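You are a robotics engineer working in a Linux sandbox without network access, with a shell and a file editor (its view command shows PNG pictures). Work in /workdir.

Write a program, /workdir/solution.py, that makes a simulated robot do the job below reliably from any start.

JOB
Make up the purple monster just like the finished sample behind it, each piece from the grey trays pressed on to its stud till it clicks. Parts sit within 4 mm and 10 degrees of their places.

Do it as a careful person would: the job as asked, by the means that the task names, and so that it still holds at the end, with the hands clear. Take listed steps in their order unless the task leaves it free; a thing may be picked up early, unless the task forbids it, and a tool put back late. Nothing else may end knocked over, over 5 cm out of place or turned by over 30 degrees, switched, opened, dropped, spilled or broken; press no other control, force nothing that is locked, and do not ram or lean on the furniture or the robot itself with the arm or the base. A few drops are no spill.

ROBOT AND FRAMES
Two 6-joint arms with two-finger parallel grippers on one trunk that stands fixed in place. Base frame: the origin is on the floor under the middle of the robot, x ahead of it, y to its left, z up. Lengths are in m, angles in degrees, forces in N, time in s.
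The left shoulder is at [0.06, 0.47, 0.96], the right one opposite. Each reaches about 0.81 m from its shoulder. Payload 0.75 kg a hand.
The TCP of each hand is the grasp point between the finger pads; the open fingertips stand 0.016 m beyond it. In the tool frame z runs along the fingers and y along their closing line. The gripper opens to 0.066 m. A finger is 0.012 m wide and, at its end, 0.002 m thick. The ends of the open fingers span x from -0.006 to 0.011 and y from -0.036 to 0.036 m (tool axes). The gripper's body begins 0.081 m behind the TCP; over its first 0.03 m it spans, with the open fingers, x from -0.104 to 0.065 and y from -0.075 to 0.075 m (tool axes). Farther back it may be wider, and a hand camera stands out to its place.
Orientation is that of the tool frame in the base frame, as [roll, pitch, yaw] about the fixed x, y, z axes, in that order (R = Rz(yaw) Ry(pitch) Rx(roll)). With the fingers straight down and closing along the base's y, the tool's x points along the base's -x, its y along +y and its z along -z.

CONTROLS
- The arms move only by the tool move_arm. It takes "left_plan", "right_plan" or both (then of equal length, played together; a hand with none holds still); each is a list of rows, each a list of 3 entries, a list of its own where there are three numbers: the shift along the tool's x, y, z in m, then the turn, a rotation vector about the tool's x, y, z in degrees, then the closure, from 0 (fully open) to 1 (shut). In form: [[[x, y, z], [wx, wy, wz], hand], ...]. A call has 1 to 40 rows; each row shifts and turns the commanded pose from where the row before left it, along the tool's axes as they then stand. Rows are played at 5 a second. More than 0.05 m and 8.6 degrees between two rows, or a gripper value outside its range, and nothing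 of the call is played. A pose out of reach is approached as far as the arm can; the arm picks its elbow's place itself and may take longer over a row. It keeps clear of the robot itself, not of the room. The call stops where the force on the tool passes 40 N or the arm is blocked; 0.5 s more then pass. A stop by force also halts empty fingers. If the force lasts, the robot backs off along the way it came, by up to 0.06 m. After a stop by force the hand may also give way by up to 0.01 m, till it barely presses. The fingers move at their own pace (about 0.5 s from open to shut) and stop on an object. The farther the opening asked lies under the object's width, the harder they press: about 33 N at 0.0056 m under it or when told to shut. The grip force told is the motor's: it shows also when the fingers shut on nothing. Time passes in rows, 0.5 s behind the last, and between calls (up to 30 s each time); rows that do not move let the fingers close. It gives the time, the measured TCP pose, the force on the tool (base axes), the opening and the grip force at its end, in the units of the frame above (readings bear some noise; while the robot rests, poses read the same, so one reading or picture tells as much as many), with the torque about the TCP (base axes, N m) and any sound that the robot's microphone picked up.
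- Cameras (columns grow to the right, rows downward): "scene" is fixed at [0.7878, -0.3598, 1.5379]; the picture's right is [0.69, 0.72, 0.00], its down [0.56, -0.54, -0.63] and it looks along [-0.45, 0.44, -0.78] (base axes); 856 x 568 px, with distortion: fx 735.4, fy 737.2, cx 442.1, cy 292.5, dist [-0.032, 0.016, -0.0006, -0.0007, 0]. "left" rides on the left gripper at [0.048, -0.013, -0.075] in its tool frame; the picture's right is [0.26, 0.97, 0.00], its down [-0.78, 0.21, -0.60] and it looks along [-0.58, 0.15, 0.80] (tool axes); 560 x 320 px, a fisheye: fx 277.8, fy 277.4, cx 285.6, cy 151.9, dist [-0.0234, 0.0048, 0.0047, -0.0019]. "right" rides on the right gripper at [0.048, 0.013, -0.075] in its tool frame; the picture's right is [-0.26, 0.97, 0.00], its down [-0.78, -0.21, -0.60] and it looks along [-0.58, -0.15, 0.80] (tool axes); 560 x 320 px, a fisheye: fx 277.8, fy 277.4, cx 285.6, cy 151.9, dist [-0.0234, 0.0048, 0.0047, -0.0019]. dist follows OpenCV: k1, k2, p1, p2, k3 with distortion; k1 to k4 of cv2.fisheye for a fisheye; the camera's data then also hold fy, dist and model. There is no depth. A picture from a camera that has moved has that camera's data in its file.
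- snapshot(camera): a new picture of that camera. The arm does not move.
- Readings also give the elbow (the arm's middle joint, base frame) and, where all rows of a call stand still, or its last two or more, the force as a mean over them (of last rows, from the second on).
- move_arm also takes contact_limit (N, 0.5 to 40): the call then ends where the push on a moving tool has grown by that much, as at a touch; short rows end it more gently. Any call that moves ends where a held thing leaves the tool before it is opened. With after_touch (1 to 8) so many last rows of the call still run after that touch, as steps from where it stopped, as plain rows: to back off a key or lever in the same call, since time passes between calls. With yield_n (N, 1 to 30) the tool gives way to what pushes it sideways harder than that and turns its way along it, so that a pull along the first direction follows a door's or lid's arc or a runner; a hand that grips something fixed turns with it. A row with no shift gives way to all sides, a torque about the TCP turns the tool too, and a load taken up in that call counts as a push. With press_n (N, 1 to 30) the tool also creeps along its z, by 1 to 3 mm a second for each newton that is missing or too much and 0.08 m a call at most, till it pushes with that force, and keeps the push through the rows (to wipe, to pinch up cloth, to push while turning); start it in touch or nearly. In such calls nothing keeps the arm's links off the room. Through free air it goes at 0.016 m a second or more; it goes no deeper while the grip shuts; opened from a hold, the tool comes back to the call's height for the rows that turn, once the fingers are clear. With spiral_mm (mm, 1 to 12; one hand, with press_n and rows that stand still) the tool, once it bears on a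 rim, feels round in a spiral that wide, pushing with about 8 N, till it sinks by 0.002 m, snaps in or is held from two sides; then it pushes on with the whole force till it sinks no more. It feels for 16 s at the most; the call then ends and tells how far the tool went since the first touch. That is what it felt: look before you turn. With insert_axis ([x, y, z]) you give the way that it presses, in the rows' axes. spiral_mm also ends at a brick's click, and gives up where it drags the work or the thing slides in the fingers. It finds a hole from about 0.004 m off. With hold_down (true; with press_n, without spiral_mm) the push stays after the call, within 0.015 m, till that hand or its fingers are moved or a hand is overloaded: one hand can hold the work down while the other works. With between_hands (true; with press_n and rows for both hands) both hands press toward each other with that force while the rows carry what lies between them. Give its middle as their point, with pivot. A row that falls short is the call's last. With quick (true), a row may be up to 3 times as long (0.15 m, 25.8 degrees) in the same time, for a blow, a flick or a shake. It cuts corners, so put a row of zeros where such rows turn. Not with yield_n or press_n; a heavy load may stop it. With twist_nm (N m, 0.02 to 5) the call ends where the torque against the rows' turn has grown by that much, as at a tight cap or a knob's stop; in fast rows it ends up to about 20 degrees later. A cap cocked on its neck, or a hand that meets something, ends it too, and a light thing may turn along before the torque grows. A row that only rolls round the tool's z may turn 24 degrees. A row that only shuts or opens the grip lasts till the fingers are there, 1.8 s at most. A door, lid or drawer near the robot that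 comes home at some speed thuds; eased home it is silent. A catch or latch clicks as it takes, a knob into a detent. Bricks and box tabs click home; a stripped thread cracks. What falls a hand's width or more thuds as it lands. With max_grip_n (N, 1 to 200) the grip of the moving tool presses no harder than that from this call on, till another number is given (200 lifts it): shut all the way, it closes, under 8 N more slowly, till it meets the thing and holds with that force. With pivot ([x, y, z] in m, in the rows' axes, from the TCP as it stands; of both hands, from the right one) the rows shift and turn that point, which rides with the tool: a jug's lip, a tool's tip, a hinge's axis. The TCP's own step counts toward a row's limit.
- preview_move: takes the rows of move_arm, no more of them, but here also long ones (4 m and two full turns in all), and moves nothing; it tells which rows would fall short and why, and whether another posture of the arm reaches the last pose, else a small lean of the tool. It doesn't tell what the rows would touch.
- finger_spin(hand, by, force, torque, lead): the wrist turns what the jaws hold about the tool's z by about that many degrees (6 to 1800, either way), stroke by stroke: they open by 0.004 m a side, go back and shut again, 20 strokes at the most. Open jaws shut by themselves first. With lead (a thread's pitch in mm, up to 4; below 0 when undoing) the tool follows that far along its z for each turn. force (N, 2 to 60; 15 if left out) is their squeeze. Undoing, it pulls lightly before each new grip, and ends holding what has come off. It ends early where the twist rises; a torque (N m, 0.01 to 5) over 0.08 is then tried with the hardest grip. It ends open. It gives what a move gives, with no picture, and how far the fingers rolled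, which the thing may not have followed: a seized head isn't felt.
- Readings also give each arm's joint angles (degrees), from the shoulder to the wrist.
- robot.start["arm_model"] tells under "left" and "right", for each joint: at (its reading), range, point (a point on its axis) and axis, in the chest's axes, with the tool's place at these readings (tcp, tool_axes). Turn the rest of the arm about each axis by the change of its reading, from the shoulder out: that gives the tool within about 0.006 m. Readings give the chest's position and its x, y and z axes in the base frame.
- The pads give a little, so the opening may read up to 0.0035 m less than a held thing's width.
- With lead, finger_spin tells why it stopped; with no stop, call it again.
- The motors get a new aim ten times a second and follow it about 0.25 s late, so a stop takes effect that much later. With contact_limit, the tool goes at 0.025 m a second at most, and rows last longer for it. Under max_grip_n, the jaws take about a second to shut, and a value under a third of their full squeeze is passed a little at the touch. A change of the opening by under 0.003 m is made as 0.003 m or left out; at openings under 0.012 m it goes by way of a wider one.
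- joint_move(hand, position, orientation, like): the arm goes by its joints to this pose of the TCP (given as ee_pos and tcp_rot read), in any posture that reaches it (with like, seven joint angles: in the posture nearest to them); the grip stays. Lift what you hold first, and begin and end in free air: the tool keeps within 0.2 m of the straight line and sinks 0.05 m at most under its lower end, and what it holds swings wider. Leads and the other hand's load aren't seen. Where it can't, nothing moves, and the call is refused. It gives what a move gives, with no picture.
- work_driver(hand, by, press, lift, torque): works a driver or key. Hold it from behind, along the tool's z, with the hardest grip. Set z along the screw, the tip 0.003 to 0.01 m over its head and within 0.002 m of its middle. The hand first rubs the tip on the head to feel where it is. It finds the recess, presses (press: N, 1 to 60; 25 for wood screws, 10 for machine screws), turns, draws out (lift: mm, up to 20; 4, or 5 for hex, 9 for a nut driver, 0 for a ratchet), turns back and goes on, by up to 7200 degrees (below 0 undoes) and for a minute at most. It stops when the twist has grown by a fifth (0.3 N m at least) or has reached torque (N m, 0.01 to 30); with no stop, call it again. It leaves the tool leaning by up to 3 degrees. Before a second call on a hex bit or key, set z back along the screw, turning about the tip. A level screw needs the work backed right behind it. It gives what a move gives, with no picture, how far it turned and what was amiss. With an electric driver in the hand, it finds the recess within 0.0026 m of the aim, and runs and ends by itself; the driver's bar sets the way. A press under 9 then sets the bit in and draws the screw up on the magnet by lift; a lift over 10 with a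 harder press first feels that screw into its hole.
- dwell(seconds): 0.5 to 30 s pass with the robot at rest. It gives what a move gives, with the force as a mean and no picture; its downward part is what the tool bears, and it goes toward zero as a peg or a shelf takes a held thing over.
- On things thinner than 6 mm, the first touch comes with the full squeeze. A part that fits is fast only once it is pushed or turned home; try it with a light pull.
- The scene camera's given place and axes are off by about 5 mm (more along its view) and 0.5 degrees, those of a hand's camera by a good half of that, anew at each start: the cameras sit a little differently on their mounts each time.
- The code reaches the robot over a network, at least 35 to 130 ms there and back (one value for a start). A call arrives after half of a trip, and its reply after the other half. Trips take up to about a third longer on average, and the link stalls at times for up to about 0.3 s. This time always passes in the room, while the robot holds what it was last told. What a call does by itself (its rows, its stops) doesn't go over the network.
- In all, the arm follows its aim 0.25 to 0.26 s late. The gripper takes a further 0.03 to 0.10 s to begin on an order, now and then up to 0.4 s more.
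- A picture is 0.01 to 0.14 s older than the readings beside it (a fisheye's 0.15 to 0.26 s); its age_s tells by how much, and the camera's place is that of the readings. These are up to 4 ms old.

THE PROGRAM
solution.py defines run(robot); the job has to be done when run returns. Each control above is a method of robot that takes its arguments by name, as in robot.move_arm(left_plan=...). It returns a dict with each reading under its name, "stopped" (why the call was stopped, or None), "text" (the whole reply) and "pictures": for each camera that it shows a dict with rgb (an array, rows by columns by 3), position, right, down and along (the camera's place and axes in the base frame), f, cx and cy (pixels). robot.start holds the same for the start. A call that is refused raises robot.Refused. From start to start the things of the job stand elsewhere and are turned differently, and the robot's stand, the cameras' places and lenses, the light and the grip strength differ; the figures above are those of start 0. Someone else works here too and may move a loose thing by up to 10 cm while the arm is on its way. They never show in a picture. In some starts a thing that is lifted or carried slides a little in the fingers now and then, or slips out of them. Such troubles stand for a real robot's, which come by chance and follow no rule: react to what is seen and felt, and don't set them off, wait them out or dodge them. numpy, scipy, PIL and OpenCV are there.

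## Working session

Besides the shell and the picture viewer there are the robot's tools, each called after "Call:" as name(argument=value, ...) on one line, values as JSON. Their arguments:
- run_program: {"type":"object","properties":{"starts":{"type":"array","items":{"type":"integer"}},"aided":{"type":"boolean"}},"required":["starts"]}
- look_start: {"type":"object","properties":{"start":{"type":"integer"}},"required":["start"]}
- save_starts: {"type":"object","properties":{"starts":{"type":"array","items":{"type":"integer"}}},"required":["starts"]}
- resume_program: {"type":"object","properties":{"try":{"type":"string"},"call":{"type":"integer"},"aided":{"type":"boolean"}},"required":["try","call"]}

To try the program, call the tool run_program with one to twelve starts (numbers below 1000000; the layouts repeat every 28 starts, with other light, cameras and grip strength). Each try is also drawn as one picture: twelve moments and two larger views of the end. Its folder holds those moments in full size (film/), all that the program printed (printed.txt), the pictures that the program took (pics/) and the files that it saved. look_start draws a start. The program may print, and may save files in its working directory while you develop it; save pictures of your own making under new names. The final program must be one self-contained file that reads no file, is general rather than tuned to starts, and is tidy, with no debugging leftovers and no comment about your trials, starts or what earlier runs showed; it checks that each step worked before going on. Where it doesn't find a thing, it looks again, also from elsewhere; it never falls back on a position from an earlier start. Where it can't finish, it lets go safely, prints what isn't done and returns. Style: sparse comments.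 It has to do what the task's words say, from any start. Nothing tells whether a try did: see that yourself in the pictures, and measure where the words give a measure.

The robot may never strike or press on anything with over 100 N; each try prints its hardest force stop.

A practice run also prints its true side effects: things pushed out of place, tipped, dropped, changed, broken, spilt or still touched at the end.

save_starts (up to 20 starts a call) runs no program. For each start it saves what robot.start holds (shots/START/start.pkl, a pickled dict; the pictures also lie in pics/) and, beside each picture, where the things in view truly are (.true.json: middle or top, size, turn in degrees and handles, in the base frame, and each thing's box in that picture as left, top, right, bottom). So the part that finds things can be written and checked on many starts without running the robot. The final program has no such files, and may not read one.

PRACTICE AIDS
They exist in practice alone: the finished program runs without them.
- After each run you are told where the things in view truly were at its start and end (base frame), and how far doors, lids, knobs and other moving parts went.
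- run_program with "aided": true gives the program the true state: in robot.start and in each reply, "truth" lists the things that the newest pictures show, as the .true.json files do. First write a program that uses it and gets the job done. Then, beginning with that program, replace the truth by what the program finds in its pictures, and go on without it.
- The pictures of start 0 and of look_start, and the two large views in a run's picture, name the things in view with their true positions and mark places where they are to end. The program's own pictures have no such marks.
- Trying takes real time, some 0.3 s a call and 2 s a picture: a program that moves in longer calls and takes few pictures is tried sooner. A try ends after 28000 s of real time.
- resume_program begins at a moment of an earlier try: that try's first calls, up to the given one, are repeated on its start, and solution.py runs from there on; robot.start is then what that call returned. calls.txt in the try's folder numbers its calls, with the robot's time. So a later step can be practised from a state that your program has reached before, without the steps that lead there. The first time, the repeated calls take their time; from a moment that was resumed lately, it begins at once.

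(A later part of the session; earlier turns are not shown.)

```bash
cd /workdir && cat src/i_job.py
```

```text
# ---------------------------------------------------------------- the job

# Each push aims the socket this far from home (mm) and leans on it with this force (N).
PUSHES = (3, 0), (1, 3), (0, 6), (0, 9), (0, 12), (0, 15), (0, 18), (0, 22), (0, 26), (0, 30), (0, 35)
# Where the socket is aimed in turn, along the line of sight and across it (mm).
AIMS = (0, 0), (0, 0), (1.8, 0), (-1.8, 0), (0, 1.8), (0, -1.8)
HOLD_FORCE = 18
PIN_WIDTHS = 3 * MM, 8 * MM
TIME_ALLOWED = 9000


class Job(Planner):
    def travel(self, arm, goal, opening=None):
        if not arm.in_step:
            arm.jump(arm.q)
        opening = None if arm.load else opening
        path = self.way_to(arm, goal, max(arm.width, opening or 0))
        arm.follow(path, opening)
        if np.abs(arm.q - path[-1]).max() > 2.5 * DEG:
            arm.jump(path[-1])

    def park(self, arm):
        if not arm.parked:
            x = self.field.centre[0] - 0.07 if self.field else 0.26
            self.travel(arm, pose(DOWN, [x, 0.58 if arm is self.left else -0.45, 0.94 if self.field else 1.02]))
            arm.parked = True

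    def view(self, point, distance, askew=None, arms=None, incline=0):
        """Looks at a point from a distance, with the handiest camera; gives the arm and its picture, if any."""
        for arm in arms or sorted(self.arms, key=lambda arm: (bool(arm.load), norm(point - arm.shoulder))):
            ahead = -np.degrees(heading(point - arm.shoulder))
            T = self.viewpoint(arm, point, distance, ahead if askew is None else askew, incline)
            if T is not None:
                self.park(arm.other)
                self.travel(arm, T, FULL_WIDTH)
                return arm, self.look(arm)
        return None, None

    def scan(self, things, centre, reach, distance, offsets):
        """Looks around a point till these things are found, or the views are used up."""
        for offset in offsets:
            if any(thing.lost for thing in things):
                point = np.r_[centre[:2] + offset, TABLE_Z + 0.01]
                arm, view = self.view(point, distance)
                for thing in things:
                    if view and thing.lost:
                        self.spot(arm, view, thing, point, reach)

    def survey(self):
        """Finds the body, the sample and the trays, and learns how the arms and their cameras truly stand."""
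        left, body = self.left, self.body
        self.park(self.right)
        for x, y in product((0.28, 0.2), (0.22, 0.1, 0.34, -0.02, 0.46)):
            T = pose(DOWN, [x, y, 1.1])
            if (body.lost or self.sample.lost) and left.solve(T) is not None:
                self.travel(left, T, FULL_WIDTH)
                view = self.look(left)
                if not body.lost or self.spot(left, view, body, np.array([x + 0.17, y, TABLE_Z]), 0.3):
                    if self.sample.lost and self.spot(left, view, self.sample, body.middle + 0.16 * EX, 0.17):
                        self.read_sample(left, view)
        if body.lost or self.sample.lost:
            raise Trouble('the body or the sample was not found')
        views = {left: ((0.28, -45), (0.22, 0), (0.28, 45)), self.right: ((0.3, 0), (0.21, 15))}
        loose = sorted(self.pieces, key=lambda piece: piece.kind == 'big eye')
        for arm, tray, side in zip(self.arms, self.trays, (1, -1)):
            for distance, askew in views[arm]:
                self.view(body.middle, distance, askew, [arm])
            for offset in (0.32, 0.22, 0.42, 0.52):
                if tray.lost:
                    self.scan([tray], body.middle + [-0.04, side * offset, 0], 0.2, 0.42, [(0, 0)])
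            if tray.lost:
                raise Trouble('a tray was not found')
            self.scan(loose, tray.middle, 0.15, 0.34, [(0, 0)])
        for tray in self.trays[::-1]:
            self.scan(loose, tray.middle, 0.17, 0.3, [(0, 0.06), (0, -0.06)])
        self.fence()

    def find(self, thing):
        """Looks for a missing thing where it last was, then around there, then all over the table."""
        around = [(0, 0)] + [0.11 * level(a)[:2] for a in np.arange(6) * 60 * DEG]
        distance = 0.24 if isinstance(thing, Piece) else 0.36
        if thing.known:
            self.scan([thing], thing.middle, 0.15, distance, around)
        everywhere = [(x, y) for x in (0, 0.13, -0.08) for y in np.arange(-0.48, 0.5, 0.16)]
        self.scan([thing], self.field.centre, 0.17, distance + 0.06, everywhere)
        if not thing.lost:
            return
        thing.false_places = []
        if not isinstance(thing, Piece) or thing.strayed:
            thing.known = thing is self.body
            raise Trouble(f'the {thing.name} was not found')
        for arm in self.arms:
            arm.faint.add(thing.colours[-1])
        thing.strayed = True
        thing.tumble()
        self.find(thing)

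    def study(self, piece):
        """Views a round piece from several sides, till one of its postures stands out."""
        axes, scores = np.array(piece.postures)[:, :, 2], []
        for askew in (0, 110, -110, 55, -55):
            before = piece.middle
            arm, view = self.view(before, 0.15, askew, incline=20)
            if piece.lost or view is None:
                raise Trouble(f'the {piece.name} was lost from sight')
            scores = scores * bool(norm(piece.middle - before) < 0.015) + [self.sight(arm, view).compare(piece)]
            total = np.sum(scores, 0)
            best = total.argmax()
            if len(scores) > 1 and total[best] - total[axes @ axes[best] < 0.8].max() > 2 * piece.width / MM:
                break
        piece.found_at(piece.turned_to(piece.postures[best]))
        self.settle(arm, view, [piece])
        lowest, ground = min(piece.skin, key=piece.world[2, :3].dot), self.ground(piece.middle)
        if piece.tumbled and apply(piece.world, lowest)[2] < ground + 4 * MM:
            piece.tie([lowest], [EZ], ground, 0.5 * MM)
        piece.studied = True

    def grip(self, arm, thing, grasp, opening, widths):
        """Comes down on a thing, looking as it goes, and shuts the fingers; grasp() gives the hand's pose."""
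        self.travel(arm, backed(grasp(), 0.055 if isinstance(thing, Piece) else 0.035), opening)
        self.look(arm, thing)
        arm.move(backed(grasp(), 0.022))
        self.look(arm, thing)
        G = grasp()
        arm.move(backed(G, 0.006), step=0.01)
        if arm.arrive(G, G[:3, 3] - backed(G, 1)[:3, 3], tolerance=1.2 * MM) < 4 * MM:
            arm.play([], 0, still=3)
            if widths[0] < arm.width < widths[1]:
                return
            arm.play([], opening, still=3)
        thing.doubt(10, 5)
        thing.tumble()
        raise Trouble(f'the fingers missed the {thing.name}')

    def take_hold(self, arm, thing, *how):
        self.park(arm.other)
        self.grip(arm, thing, *how)
        thing.hang_on(arm)
        arm.load, arm.clicked, thing.false_places = thing, False, []

    def let_go(self, arm):
        """Eases off, opens a little and draws back."""
        arm.ease()
        self.unload(arm)
        arm.play([], arm.width + 10 * MM, still=3)
        arm.wobble.loosen(spread(0.3, 0.7))
        arm.move(backed(arm.world, 0.045), step=0.012)

    def pick(self, arm, piece, grasp):
        room = Room(arm, piece.width + 20 * MM, self.obstacles(piece))
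        roomy = room.clearance(arm.reach(piece.grasp(piece.world, *grasp))) > 6 * MM
        opening = piece.width + (20 if roomy else 13) * MM
        widths = piece.width + np.array([-4.5, 7 if grasp[2] else 1.5]) * MM
        piece.misses.append(grasp[0])
        self.take_hold(arm, piece, lambda: piece.grasp(piece.world, *grasp), opening, widths)
        piece.studied, piece.misses = False, []
        piece.loosen(spread(np.array([3, 1, 3]), np.array([0.4, 2, 0.4])))
        centred = [piece.grip_point] * 2 if grasp[2] else [np.zeros(3), 2 * piece.anchor]
        piece.tie(np.array(centred), [EY, EY], 0, 0.15 * MM, arm)
        arm.move(backed(arm.world, 0.04), step=0.012)
        self.look(arm)

    def shed(self, arm, piece):
        """Lets go of a piece that sits badly in the hand, with the fingertips just over a free spot."""
        poses = [(cost, pinch(X, X[2] + 4 * MM, heading(X - arm.shoulder), 0))
                 for cost, X in self.free_spots(arm, piece)]
        T = Room(arm, piece.width + 10 * MM, self.obstacles()).choose([(cost, [T], T) for cost, T in poses])[1]
        if T is None:
            raise Trouble(f'there is no place for the {piece.name}')
        self.travel(arm, backed(T, 0.035))
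        arm.move(T, step=0.01)
        self.let_go(arm)
        piece.drop()

    def set_down(self, arm, piece):
        self.park(arm.other)
        T = self.stopover(arm, piece, partial(self.placing, arm, piece, piece.T))[1]
        if T is None:
            return self.shed(arm, piece)
        rest = T @ piece.T
        self.travel(arm, backed(T, 0.035))
        self.look(arm)
        R = aligned(T[:3, :3], piece.T[:3, 2], rest[:3, 2])
        T = pose(R, rest[:3, 3] - R @ piece.T[:3, 3])
        arm.move(shifted(T, 0.006 * EZ), step=0.01)
        arm.arrive(shifted(T, -1 * MM * EZ), -EZ, tolerance=3 * MM, tries=2)
        self.let_go(arm)
        piece.stopovers.append(piece.middle)
        self.look(arm)

    def shove(self, arm, piece, poses):
        """Slides a piece along with the fingertips, and looks where it has got to."""
        before = piece.middle
        self.park(arm.other)
        self.travel(arm, backed(poses[0], 0.04), SHOVE_OPENING)
        self.look(arm, piece)
        start, end = (shifted(T, piece.middle - before) for T in poses)
        arm.move(backed(start, 0.008), step=0.01)
        arm.arrive(start, -EZ, tolerance=1.5 * MM, tries=2)
        piece.tumble()
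        piece.T, piece.lost = shifted(piece.T, (end - start)[:3, 3]), True
        arm.move(end, step=0.005)
        arm.move(backed(end, 0.045), step=0.012)
        self.view(piece.middle, 0.2)

    def present(self, piece):
        """Slides and turns the body, by a pin of its face, till it lies well for a piece."""
        side = [p for p in self.pieces if p is not piece and not p.fixed and p.stud[:3, 2] @ piece.stud[:3, 2] > 0.9]
        for _ in range(5):
            goal = self.berth(piece) if piece.on_top else self.station([piece] + side)
            if goal is None:
                return
            path = self.track(goal)
            held, count = self.handle(path, piece.stud[:3, 3] if piece.on_top else min(FACE_PINS, key=norm))
            self.take_hold(self.left, self.body, lambda: self.body.world @ held, PIN_OPENING, PIN_WIDTHS)
            held = inverse(self.body.T)
            self.left.move(*[shifted(W @ held, 1 * MM * EZ) for W in path[:count]], step=0.015)
            self.let_go(self.left)
            self.look(self.left)
            if self.body.lost:
                self.find(self.body)
        raise Trouble('the body does not come to lie right')

    def hold_down(self, piece, left_poses):
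        """Takes the body by a pin of its face with the right hand, and presses it on the table."""
        arm, body = self.right, self.body
        T = self.holding(piece, body.world, left_poses)[1]
        if T is None:
            raise Trouble('the right hand cannot hold the body')
        held = inverse(body.world) @ T
        self.grip(arm, body, lambda: body.world @ held, PIN_OPENING, PIN_WIDTHS)
        touch, give = arm.aim + arm.rates(arm.q, -EZ) * 2 * MM, arm.give(-EZ, TIP_CORNER)
        arm.creep([touch + give * force for force in np.linspace(0, HOLD_FORCE, 7)])
        body.doubt(2, 2)

    def push(self, arm, piece, askew):
        """Pushes harder step by step, unless the piece turns askew; tells whether it clicked home."""
        axis = (self.body.world @ piece.stud)[:3, 2]
        start, away = arm.aim, self.misfit(piece)[2]
        rate, give = arm.rates(arm.q, -axis), arm.give(-axis, piece.T[:3, 3])
        for gap, force in PUSHES:
            aim = start + rate * (away - gap * MM) + give * force
            arm.creep([(arm.aim + aim) / 2, aim])
            self.check_load(arm)
            if arm.clicked:
                return True
            if piece.kind == 'button':
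                self.read_crosses(arm, arm.look())
            left = self.misfit(piece)[2]
            if (force >= 6 and left > 5.2 * MM) or left < -6 * MM or arm.force > 30 or askew():
                break
        arm.creep(np.linspace(arm.aim, start - rate * 4 * MM, 5)[1:])
        return arm.clicked

    def press_on(self, arm, piece, slack=5 * DEG):
        """Puts a held piece on its stud; it begins anew when a button's cross would be off by more than slack."""
        def goal(gap, aim=(0, 0)):
            S = body.world @ piece.stud
            R = aligned(body.world[:3, :3] @ hand, piece.T[:3, 2], S[:3, 2])
            across = unit(np.cross(S[:3, 2], S[:3, 3] - arm.camera.world[:3, 3]))
            offset = (aim[0] * np.cross(across, S[:3, 2]) + aim[1] * across) * MM + gap * S[:3, 2]
            return pose(R, S[:3, 3] + offset - R @ piece.T[:3, 3])

        def askew():
            return abs(piece.twist((goal(0) @ piece.T)[:3, :3], body.world @ piece.stud)) > slack

        body, T = self.body, self.placing(arm, piece, piece.T)[1]
        if T is None:
            raise Trouble(f'the {piece.name} sits badly in the hand')
        hand, axis = body.world[:3, :3].T @ T[:3, :3], (body.world @ piece.stud)[:3, 2]
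        self.travel(arm, before_stud(T, axis))
        self.look(arm, body)
        if not piece.on_top:
            self.hold_down(piece, (goal(0), arm.world))
        arm.move(shifted(goal(0.014), 0.004 * EZ), step=0.012)
        for aim in AIMS:
            for tries in range(4):
                self.look(arm, body)
                if askew():
                    return self.press_on(arm, piece, 1.4 * slack)
                off = apply(arm.world, piece.T[:3, 3]) - apply(goal(0.009, aim), piece.T[:3, 3])
                if tries == 3 or (tries and norm(np.cross(off, axis)) < 0.9 * MM):
                    break
                arm.arrive(goal(0.009, aim), -axis, piece.T[:3, 3])
            clicked = self.push(arm, piece, askew)
            body.doubt(1.5, 1.5)
            if clicked:
                return self.withdraw(arm, piece)
            piece.doubt(2, 1)
        piece.tumble()
        raise Trouble(f'the {piece.name} does not go on')

    def withdraw(self, arm, piece):
        self.let_go(arm)
        if not piece.on_top:
            self.let_go(self.right)
            self.body.doubt(2, 2)
        self.look(arm)

    def recover(self):
        """Brings both hands into free air, whatever they were doing."""
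        for arm in self.arms:
            with suppress(Trouble):
                arm.play([], still=2)
                self.check_load(arm)
            with suppress(Trouble):
                if arm.closure == 1 and (arm.clicked or not isinstance(arm.load, Piece)):
                    self.let_go(arm)
                elif arm.load and not self.body.missing and norm(self.misfit(arm.load)) < 0.012:
                    arm.move(shifted(arm.world, 0.012 * (self.body.world @ arm.load.stud)[:3, 2]), step=0.004)
            with suppress(Trouble):
                if arm.world[2, 3] < TABLE_Z + 0.09:
                    arm.move(backed(arm.world, 0.04), step=0.012)

    def get_ready(self):
        """Finds the big things that have been moved and empties the hands."""
        for thing in self.trays + [self.body]:
            if thing.lost and thing.known:
                self.find(thing)
        for arm in self.arms:
            if arm.load:
                self.set_down(arm, arm.load)

    def advance(self, piece, look_again):
        """Takes a piece one stage on: on to its stud, or to where a hand can take it better."""
        self.get_ready()
        if look_again and not piece.lost:
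            self.view(piece.middle, 0.2)
        if piece.lost:
            self.find(piece)
        self.unfence(piece, 0.04)
        if piece.ambiguous:
            self.study(piece)
        on_body = piece.middle[2] > TABLE_Z + BODY_TOP
        if not on_body:
            self.present(piece)
        if piece.ambiguous:
            self.study(piece)
        for askew in (None, 60, -60):
            if piece.kind == 'button' and piece.cross is None:
                self.view(piece.middle, 0.2, askew)
        route = self.route(piece)
        if route is None:
            return self.shove(*self.freeing(piece))
        arm, grasp, direct = route
        self.pick(arm, piece, grasp)
        if direct and (piece.on_top or not on_body):
            self.press_on(arm, piece)
        else:
            self.set_down(arm, piece)

    def attempt(self, step, *arguments):
        """Runs a step and tells whether it went through; after trouble both hands are in free air."""
        try:
            step(*arguments)
        except Exception as trouble:
            print(f'Trouble: {trouble}.')
            self.recover()
            return False
        return True

    def inspect(self):
        """Looks the monster over; a piece that shows to be off its stud has to be found and put on again."""
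        unseen = [piece for piece in self.pieces if piece.fixed]
        for piece in unseen:
            piece.false_places = []
        for k, askew in enumerate((0, 50, -50, 0, 30, -30)):
            self.get_ready()
            if unseen:
                self.view(unseen[k % len(unseen)].middle if k else self.body.middle, 0.17 if k else 0.2, askew)
                unseen = [piece for piece in unseen if piece not in self.seen]
        for piece in unseen:
            if len(piece.false_places) > 1:
                piece.drop()

    def sides(self):
        """One arm's side, the horns, the other side and the legs, so that the body turns one way."""
        def rank(piece):
            x, y, _ = piece.stud[:3, 2].round()
            return {(first, 0): 0, (0, 1): 1, (-first, 0): 2, (0, -1): 3}[x, y], piece.kind == 'ear'

        first = 1 if self.body.world[1, 0] > 0 else -1
        return sorted((piece for piece in self.pieces if not piece.on_top), key=rank)

    def put_on(self, pieces):
        for _ in range(3):
            for piece in pieces:
                troubles = 0
                for _ in range(8):
                    if piece.fixed or troubles >= (4 if piece.known else 1) or self.left.time > TIME_ALLOWED:
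                        break
                    troubles += not self.attempt(self.advance, piece, troubles > 0)
            if self.attempt(self.inspect) and all(piece.fixed for piece in pieces):
                return

    def work(self):
        if any(self.attempt(self.survey) for _ in range(3)):
            self.put_on(self.sides())
            self.put_on([piece for piece in self.pieces if piece.on_top])

    def finish(self):
        """Puts down whatever is still held and takes both hands away."""
        self.recover()
        for arm in self.arms:
            for _ in range(2):
                if arm.load:
                    self.attempt(self.set_down, arm, arm.load)
            any(self.attempt(self.park, arm) for _ in range(2))


def run(robot):
    job = Job(robot)
    try:
        job.work()
    finally:
        job.finish()
    left_over = [piece.name for piece in job.pieces if not piece.fixed]
    print('Not done: ' + ', '.join(left_over) if left_over else 'All pieces are on.')
```

```bash
cd /workdir && cat src/h_plan.py
```

```text
# ---------------------------------------------------------------- planning

NO_WAY = np.inf, None
TILTS = np.array([0, 10, 20, -15, 30, 37, -30, 45, 52, -45]) * DEG
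TIP_CORNER = FINGERTIP[1]
PIN_OPENING = 0.025
SHOVE_OPENING = 0.008


def backed(T, distance):
    """The pose drawn back between straight up and along the fingers."""
    return shifted(T, distance * unit(EZ - T[:3, 2]))


def before_stud(T, axis):
    return backed(shifted(T, 0.02 * axis), 0.05 - 0.025 * abs(axis[2]))


def pins_behind(stud):
    """The pins of the face that lie well behind a stud of the body's side, near its axis."""
    _, aside, along = apply(inverse(stud), FACE_PINS).T
    return FACE_PINS[(np.abs(aside) < 0.03) & (along < -0.045)]


def over(value, limit, scale):
    return (max(value - limit, 0) / scale) ** 2


def strain(q):
    _, _, elbow, forearm, pitch, roll = np.degrees(q)
    return over(45, elbow, 18) + over(abs(forearm), 0, 90) + over(25, pitch, 15) + (roll / 170) ** 4


def slant(T):
    return over(np.arccos(np.clip(-T[2, 2], -1, 1)), 0, 25 * DEG) * (2 if T[2, 0] > 0 else 1)


def crowding(gap, wanted=8 * MM):
    return over(wanted, gap, 3 * MM) if gap > -2 * MM else np.inf


def cheapest(costs, points, count):
    """The indices of the cheapest points that do not lie close together."""
    costs, chosen = np.array(costs), []
    while len(chosen) < count and np.isfinite(costs).any():
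        chosen.append(costs.argmin())
        costs[norm(points - points[chosen[-1]]) < 0.022] = np.inf
    return chosen


class Room:
    """What one arm has to keep clear of, with its fingers open so far and its load."""

    def __init__(self, arm, width, *balls, load=None):
        self.arm, self.balls, self.load = arm, np.concatenate(balls), load
        fingers = [(solid, offset, 0 if solid.colours else 4 * MM) for solid, offset in hand_parts(width)]
        self.parts = fingers + [(solid, np.zeros(3), 5 * MM) for solid in HOUSING]

    def clearance(self, q):
        T, links = self.arm.posture(q)
        balls = moved(inverse(T), self.balls)
        gaps = [gap_between(links, self.balls[self.balls[:, 2] + self.balls[:, 3] > links[:, 2].min() - 0.09])]
        for solid, offset, margin in self.parts:
            gaps.append((solid.outside(balls[:, :3] - offset) - balls[:, 3]).min(initial=1.0) - margin)
            gaps.append(apply(T, solid.points + offset)[:, 2].min() - TABLE_Z + 6 * MM - 3 * margin)
        if self.load is not None:
            gaps.append(gap_between(self.load, balls))
        return min(gaps)

    def cost(self, poses, wanted=8 * MM):
        worst = 0
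        for T in poses:
            q = self.arm.solve(T)
            if q is None:
                return np.inf
            worst = max(worst, strain(q) + crowding(self.clearance(q), wanted))
        return worst

    def choose(self, options, bound=np.inf, wanted=8 * MM):
        """The cheapest of options (cost so far, poses that the hand passes, what to return)."""
        best = bound, None
        for cost, poses, label in sorted(options, key=first_item):
            if cost + 0.03 >= best[0]:
                break
            cost += self.cost(poses, wanted)
            if cost < best[0]:
                best = cost, label
        return NO_WAY if best[1] is None else best


class Planner(World):
    """Chooses views, grasps, places and ways."""

    def way_to(self, arm, goal, width):
        """Readings along a free way to a pose."""
        load = moved(arm.load.T, arm.load.balls) if arm.load else None
        room = Room(arm, width, self.obstacles(), arm.other.balls(arm.other.q, arm.other.width), load=load)
        start, end = arm.world, arm.reach(goal)
        wanted = min(0.015, room.clearance(arm.q), room.clearance(end)) - 1 * MM
        best = min(wanted, 0) - 3 * MM, None
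        for pull, height in product((0, 0.05, 0.12, 0.2), (0, 0.09, 0.13, 0.19, 0.28)):
            vias = [shifted(T, EZ * max(TABLE_Z + height - T[2, 3], 0) - pull * level(heading(T[:3, 3] - arm.shoulder)))
                    for T in (start, goal)]
            stops = [arm.q] + [arm.solve(T, 5 * DEG) for T in vias] + [end]
            if any(q is None for q in stops):
                continue
            path = []
            for a, b in zip(stops, stops[1:]):
                count = int(np.max(np.abs(b - a) / DEG / [2.5, 3, 4, 6, 6, 7]) + 0.9)
                path += list(np.linspace(a, b, count + 1)[1:]) + [b]
            gap = 1.0
            for q in path:
                gap = min(gap, room.clearance(q))
                if gap <= best[0]:
                    break
            else:
                best = gap, path
            if best[0] >= wanted:
                break
        if best[1] is None:
            raise Trouble(f'no free way for the {arm.side} arm')
        return best[1]

    def viewpoint(self, arm, point, distance, askew, incline):
        lens = arm.camera.T[:3, 3]
        line = unit(np.array([-0.25 if arm.load else -0.35, -6 * lens[1], 0.93]))
        options = []
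        for tilt, spin in product(range(0, 61, 10), range(-150, 151, 15)):
            R = lean(heading(point - arm.shoulder) + spin * DEG, tilt * DEG)
            T = pose(R, point - R @ (lens + distance * line))
            options.append((((tilt - incline) / 30) ** 2 + ((spin - askew) / 25) ** 2, [T], T))
        return Room(arm, FULL_WIDTH, self.obstacles()).choose(options, wanted=0.025)[1]

    def grasps(self, arm, piece, T, *ignored, makeshift=False):
        """For each way in which the piece at T can sit in the hand: cost, direction and tilt of the best grasp."""
        room = Room(arm, piece.width + 12 * MM, self.obstacles(piece, *ignored))
        if abs(T[2, 2]) < 0.97:
            groups = heading(T[:3, 2]) + np.array([[0], [np.pi]])
        elif piece.cross is None:
            groups = [heading(T[:3, 3] - arm.shoulder) + wrap(np.arange(18) * 20 * DEG)]
        else:
            groups = heading(T[:3, 3] - arm.shoulder) + wrap(np.arange(-3, 21).reshape(4, 6).T * 15 * DEG)
        found = []
        for tilt, directions, knack in product(TILTS, groups, piece.makeshifts() if makeshift else [(0, 0)]):
            poses = [piece.grasp(T, direction, tilt, *knack) for direction in directions]
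            bias = 0.1 * np.abs(directions - directions[0]) + sum(np.cos(directions - d) ** 2 for d in piece.misses)
            cost, direction = room.choose([(slant(G) + more, (G, backed(G, 0.06)), d)
                                           for more, d, G in zip(bias, directions, poses)])
            if direction is not None:
                found.append((cost + abs(knack[0]), direction, tilt, *knack))
        return sorted(found)

    def placing(self, arm, piece, held, rest=None, bound=np.inf):
        """The best pose of the hand to bring a held piece on to its stud, or to rest at a pose."""
        if rest is None:
            target, balls = self.body.world @ piece.stud, [moved(self.body.world, self.body.core)]
            balls += [self.obstacles(self.body, piece)] + [moved(p.world, p.balls) for p in self.pieces if p.fixed]
            if abs(held[1, 2]) > 0.2 or (not piece.on_top and (arm is self.right or held[0, 2] > 0)):
                return NO_WAY
        else:
            target, balls = rest, [self.obstacles(piece)]
        axis, options = target[:3, 2], []
        first = aligned(lean(heading(target[:3, 3] - arm.shoulder), 0), held[:3, 2], axis)
        if abs(axis[2]) < 0.9:
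            first = turn(axis * swing(axis, first[:, 2], -EZ)) @ first
        crossed = rest is None and piece.cross is not None
        if crossed:
            first = turn(axis * piece.twist(first @ held[:3, :3], target)) @ first
        for k, spin in enumerate(wrap(np.arange(24) * 15 * DEG)):
            R = turn(axis * spin) @ first
            T = pose(R, target[:3, 3] - R @ held[:3, 3])
            if R[2, 2] < -0.5 and abs(R[2, 1]) < 0.3:
                cost = slant(T) + 0.1 * abs(spin) + 15 * (crossed and k % 6 > 0)
                options.append((cost, (T, before_stud(T, axis * (rest is None))), T))
        cost, T = Room(arm, piece.width + 8 * MM, *balls).choose(options, bound)
        if T is not None and rest is None and not piece.on_top and slant(T) > 0.1:
            cost += 2 * slant(T) + over(self.holding(piece, self.body.world, (T, before_stud(T, axis)))[0], 4, 2)
        return (cost, T) if cost < bound else NO_WAY

    def carry(self, arm, piece, T, grasps, rest=None, bound=np.inf):
        """The cheapest of these grasps for taking the piece from T to its stud, or to rest."""
        best = bound, None
        for cost, *grasp in grasps:
            if cost < best[0]:
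                cost += self.placing(arm, piece, inverse(piece.grasp(T, *grasp)) @ T, rest, best[0] - cost)[0]
                best = min(best, (cost, grasp), key=first_item)
        return NO_WAY if best[1] is None else best

    def free_spots(self, arm, piece):
        """A few free places for a piece that both this arm and the left one reach, with their costs."""
        X = corners(range(150, 700, 15), range(-450, 750, 15), [1000 * TRAY_Z])
        X = X[self.field.outside(X) < -0.03]
        X[:, 2] = self.ground(X)
        balls = self.obstacles(piece)
        gaps = (cdist(X + 0.01 * EZ, balls[:, :3]) - balls[:, 3]).min(1) - piece.anchor[2]
        costs = np.array([over(0.035, gap, 0.012) + 1.5 * (x[2] < TRAY_Z) + 2 * norm(x - piece.middle)
                          + sum(over(norm((x - a.shoulder)[:2]), 0.53, 0.06) for a in (arm, self.left))
                          for x, gap in zip(X, gaps)])
        costs += 30 * sum(norm(X - used) < 0.025 for used in piece.stopovers)
        return [(costs[k] / 3, X[k]) for k in cheapest(np.where(gaps > 0.012, costs, np.inf), X, 4)]

    def rests(self, arm, piece):
        """Poses to set a piece down in, with their costs: as it goes on, else turned half way there, else anyhow."""
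        lying = [(0 if not piece.on_top else 12, R) for R in piece.tilted(90, 8)]
        postures = [(0, np.eye(3))] + lying if piece.on_top else lying
        if piece is arm.load:
            postures += [(60, R @ DOWN @ piece.T[:3, :3]) for R in headings(4)]
        return sorted(((cost + more, piece.resting(R, X)) for cost, X in self.free_spots(arm, piece)
                       for more, R in postures), key=first_item)

    def stopover(self, arm, piece, bring, bound=np.inf):
        """The best rest from which the left hand goes on; bring(rest, bound) gives a cost and a way to get there."""
        best = bound, None
        for cost, rest in self.rests(arm, piece):
            more, way = bring(rest, best[0] - cost)
            if way is not None:
                grasps = self.grasps(self.left, piece, rest)
                if grasps:
                    fetch = grasps[0][0]
                else:
                    fetch = 40 + min([40] + [grasp[0] for grasp in self.grasps(self.left, piece, rest, self.body)])
                cost += more + min(self.carry(self.left, piece, rest, grasps)[0], fetch + 15 * (1 + (arm is self.left)))
                best = min(best, (cost, way), key=first_item)
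        return NO_WAY if best[1] is None else best

    def route(self, piece, makeshift=False):
        """Which hand takes the piece and how, and whether it can put it straight on; None if neither can."""
        T = piece.world
        grasps = {arm: self.grasps(arm, piece, T, makeshift=makeshift) for arm in self.arms}
        routes = [(*self.carry(arm, piece, T, grasps[arm]), arm, True) for arm in self.arms]
        for arm in self.arms:
            bound = min(route[0] for route in routes) - 2.5
            if bound > 0 and grasps[arm]:
                cost, grasp = self.stopover(arm, piece, partial(self.carry, arm, piece, T, grasps[arm]), bound)
                routes.append((cost + 2.5, grasp, arm, False))
        _, grasp, arm, direct = min(routes, key=first_item)
        if grasp is not None:
            return arm, grasp, direct
        self.unfence(piece, 0.07)
        return None if makeshift else self.route(piece, True)

    def slides(self, piece):
        """Free ways to slide a piece or one of its neighbours: the cost, which piece and its shift."""
        own, found = moved(piece.world, piece.balls), []
        for other in self.pieces:
            balls, standing, axis = moved(other.world, other.balls), self.obstacles(other), other.world[:3, 2]
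            if not other.parent and not other.lost and gap_between(balls, own) < 0.02:
                for angle, far in product(np.arange(12) * 30 * DEG, (0.02, 0.035, 0.05)):
                    shift = far * level(heading(axis) + angle)
                    gaps = [gap_between(moved(pose(p=part), balls), standing) for part in np.linspace(0, shift, 7)]
                    if min(gaps) > min(gaps[0], 0) - 1.5 * MM:
                        astray = over(self.field.outside(other.middle + shift), -0.02, 0.015)
                        found.append((20 * far + 3 * abs(np.sin(angle)) * norm(axis[:2]) + astray, other, shift))
        return sorted(found, key=first_item)

    def pushing(self, arm, piece, shift):
        """How a hand best slides a piece along with its fingertips: the cost, and its first and last pose."""
        skin, way, options = apply(piece.world, piece.skin), unit(shift), []
        X = piece.middle - way * (((piece.middle - skin) @ way).max() + 0.018)
        room = Room(arm, SHOVE_OPENING, self.obstacles())
        for spin, tilt in product((0, 180, 90, -90), TILTS):
            A = pinch(X, skin[:, 2].min() + 3.5 * MM, heading(way) + spin * DEG, tilt)
            B = shifted(A, shift + 9 * MM * way)
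            cost = room.cost([A, backed(A, 0.04)], 4 * MM) + slant(A) + (spin % 180 > 0)
            options.append((cost, (between(A, B, 0.5), B, backed(B, 0.045)), (A, B)))
        return Room(arm, SHOVE_OPENING, self.obstacles(piece)).choose(options, wanted=4 * MM)

    def freeing(self, piece):
        """The best push to free a hemmed-in piece: the arm, the piece that it pushes and the hand's two poses."""
        best = NO_WAY
        for cost, other, shift in self.slides(piece):
            if cost + 1 >= best[0]:
                break
            before, other.T = other.T, shifted(other.T, shift)
            cost += min([np.inf] + [grasp[0] for arm in self.arms for grasp in self.grasps(arm, piece, piece.world)])
            other.T = before
            for arm in self.arms:
                if cost < best[0]:
                    more, poses = self.pushing(arm, other, shift)
                    best = min(best, (cost + more, (arm, other, poses)), key=first_item)
        if best[1] is None:
            raise Trouble(f'no hand can take the {piece.name}')
        return best[1]

    def holding(self, piece, W, left_poses, bound=np.inf):
        """How the right hand best holds the body at W by a pin while the left pushes a piece on: cost and pose."""
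        arm, options = self.right, []
        balls = [self.left.balls(q, piece.width + 8 * MM) for q in map(self.left.solve, left_poses) if q is not None]
        for pin in pins_behind(piece.stud):
            X, aside = apply(W, pin + 2.6 * MM * EZ), apply(inverse(piece.stud), pin)[1]
            overhang = over(self.field.outside(X), 0, 0.008)
            for tilt, spin in product((30, 38, 45, 52, 58), (0, -20, 20)):
                R = lean(heading(X - arm.shoulder) + spin * DEG, tilt * DEG)
                T = pose(R, X - R @ TIP_CORNER)
                if overhang < 5 and norm(apply(T, -0.2 * EZ) - arm.shoulder) < 0.6:
                    cost = overhang + (aside / 0.03) ** 2 + over(tilt, 30, 20) + (spin / 50) ** 2
                    options.append((cost, (T, backed(T, 0.04)), T))
        balls = np.concatenate(balls + [self.obstacles(self.body), self.outline(W, self.body.core)])
        balls = balls[(balls[:, :3] - W[:3, 3]) @ unit(W[:3, 3] - arm.shoulder) < 0.1]
        return Room(arm, PIN_OPENING, balls).choose(options, bound)

    def outline(self, W, balls):
        """These spheres of the body and those of the pieces on it, were it to lie at W."""
        return moved(W, np.concatenate([balls] + [moved(p.stud, p.balls) for p in self.pieces if p.fixed]))

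    def hindrance(self, piece):
        """A function that tells how much the body at a pose would be in the way of picking a piece up."""
        def cost(W):
            balls = self.outline(W, self.body.balls)
            return min([more + crowding(Room(arm, piece.width + 12 * MM, balls).clearance(q)) - least
                        for more, arm, q in ways] + [20 if ways else 0])

        arms = [] if not piece.known else [self.left] if piece.stopovers else self.arms
        ways = [(more, arm, arm.solve(piece.grasp(piece.world, *grasp))) for arm in arms
                for more, *grasp in self.grasps(arm, piece, piece.world, self.body)[:4]]
        least = min(map(first_item, ways), default=0)
        return cost

    def station_cost(self, pieces, hindrances, W, bound=np.inf):
        """How well two hands can fetch these pieces and put them on with the body at W."""
        room = Room(self.left, pieces[0].width + 8 * MM, self.obstacles(self.body), self.outline(W, self.body.core))
        worst, fetching = 0, max(hindrance(W) for hindrance in hindrances)
        bound -= fetching
        for piece in pieces:
            S = W @ piece.stud
            T = piece.grasp(S, heading(S[:3, 2]), 0)
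            poses = T, before_stud(T, S[:3, 2])
            cost = room.cost(poses)
            if max(cost, worst) < bound:
                cost += self.holding(piece, W, poses, bound - cost)[0]
            worst = max(worst, cost)
        return worst + fetching

    def station(self, pieces):
        """Where the body should lie for these pieces of one side; None if it lies well enough."""
        def rough_cost(W):
            side = abs(wrap(heading(W[:3, :3] @ axis) - 90 * DEG))
            stretch = norm((apply(W, holds) - self.right.shoulder)[:, :2]).max()
            return (crowding(gap_between(moved(W, balls), standing), 0.01) + over(side, 15 * DEG, 30 * DEG)
                    + over(self.field.outside(W[:3, 3]), -0.055, 0.01)
                    + over(stretch, 0.65, 0.06) + over(stretch, 0.745, 0.01))

        now, axis, standing = self.body.world, pieces[0].stud[:3, 2], self.obstacles(self.body)
        holds = [min(pins_behind(piece.stud), key=axis.dot) for piece in pieces]
        coming = [moved(p.stud @ pose(p=gap * EZ), p.balls) for p in pieces for gap in (0, 0.012)]
        balls = self.outline(pose(), np.concatenate([self.body.balls] + coming))
        places = corners(range(200, 650, 10), range(-200, 600, 10), [1000 * TABLE_Z])
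        places = places[(self.field.outside(places) < -0.03) & np.all([t.beyond(places) > 0.06 for t in self.trays], 0)]
        options = []
        for facing in range(30, 151, 15):
            poses = [pose(turn(EZ * (facing * DEG - heading(axis))), X) for X in places]
            costs = [rough_cost(W) + 3 * norm(W[:3, 3] - now[:3, 3]) for W in poses]
            options += [(costs[k], poses[k]) for k in cheapest(costs, places, 5)]
        work = partial(self.station_cost, pieces, [self.hindrance(piece) for piece in pieces])
        best = rough_cost(now) - 2.5 + (work(now) if rough_cost(now) < 32 else np.inf), None
        for cost, W in sorted(options, key=first_item):
            if cost + 1 < best[0] and np.any(np.greater(apart(W, now), (8 * MM, 6 * DEG))):
                farther = shifted(W, 5 * MM * level(heading(W[:3, 3] - self.right.shoulder)))
                best = min(best, (cost + work(farther, best[0] - cost), W), key=first_item)
        if best[0] < np.inf:
            return best[1]
        if len(pieces) == 1:
            raise Trouble('there is no room to work on the body')
        return self.station(pieces[:1])

    def berth(self, piece):
        """Where the body should lie to free a piece that it hems in; None if it lies well enough."""
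        def cost(W):
            return (hindrance(W) + min(crowding(gap_between(moved(W, balls), standing)), 20)
                    + over(self.field.outside(W[:3, 3]), -0.055, 0.015) + 40 * norm(W[:3, 3] - now[:3, 3]))

        now, hindrance = self.body.world, self.hindrance(piece)
        if hindrance(now) < 15:
            return None
        balls, standing = self.outline(pose(), self.body.balls), self.obstacles(self.body)
        best = min((shifted(now, far * R[:, 0]) for far in (0.02, 0.035, 0.05) for R in headings(16)), key=cost)
        return best if cost(best) + 8 < cost(now) else None

    def track(self, goal):
        """Poses of the body along the freest way to a goal: it slides to a place, turns there and slides on."""
        def line(a, b):
            return list(np.linspace(a, b, int(np.max(np.abs(b - a) / [0.01, 0.01, 5 * DEG])) + 2)[1:])

        def cost(path):
            gaps = [gap_between(moved(W, balls), standing) for W in path]
            return sum(0.03 + 0.1 * over(6 * MM, gap, 2.5 * MM) + over(-2 * MM, gap, 1 * MM) for gap in gaps)

        now, standing, balls = self.body.world, self.obstacles(self.body), self.outline(pose(), self.body.balls)
        first = heading(now[:3, 0])
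        spin = wrap(heading(goal[:3, 0]) - first)
        X = goal[:3, 3] + corners(range(-60, 61, 10), range(-100, 101, 10), [20])
        X = X[self.field.outside(X) < -0.035]
        roomy = X[np.argsort(norm(X - goal[:3, 3]) / 8 - (cdist(X, standing[:, :3]) - standing[:, 3]).min(1))[:3]]
        paths = []
        for last in (first + spin, first + spin - np.sign(spin) * 2 * np.pi):
            a, b = np.r_[now[:2, 3], first], np.r_[goal[:2, 3], last]
            for via in [now[:2, 3], goal[:2, 3], *roomy[:, :2]]:
                c, d = np.r_[via, first], np.r_[via, last]
                paths += [line(a, c) + line(c, d) + line(d, b), line(a, c) + line(c, b)]
        return min(([pose(turn(EZ * yaw), [x, y, TABLE_Z]) for x, y, yaw in path] for path in paths), key=cost)

    def handle(self, path, pin):
        """How the left hand best takes the body by a pin, in the body's frame, and how far it gets along a path."""
        arm, now = self.left, self.body.world
        room, best = Room(arm, PIN_OPENING, self.obstacles(self.body)), (np.inf, None, 0)
        on_body = Room(arm, PIN_OPENING, self.obstacles(self.body), self.outline(now, np.zeros((0, 4))))
        for tilt, direction in product((0, 12, 24), np.arange(18) * 20):
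            R, tip = lean(direction * DEG, tilt * DEG), TIP_CORNER - EX * (4.5 - tilt / 8) * MM
            held = pose(R, pin + 1.5 * MM * EZ - R @ tip)
            cost, done = on_body.cost([now @ held, backed(now @ held, 0.035)]), 0
            q = arm.solve(now @ held)
            for k in [*range(0, len(path) - 1, 3), len(path) - 1] if cost + tilt / 12 < best[0] else []:
                T = path[k] @ held
                more, before, q = room.cost([T]), q, arm.solve(T)
                if more > 12 or np.abs(q - before).max() > 1 or arm.solve(backed(T, 0.045)) is None:
                    break
                cost, done = max(cost, more), k + 1
            cost += tilt / 12 + (8 + 20 * (1 - done / len(path))) * (done < len(path))
            if done and cost < best[0]:
                best = cost, held, done
        if best[1] is None:
            raise Trouble('the body cannot be taken hold of')
        return best[1:]
```

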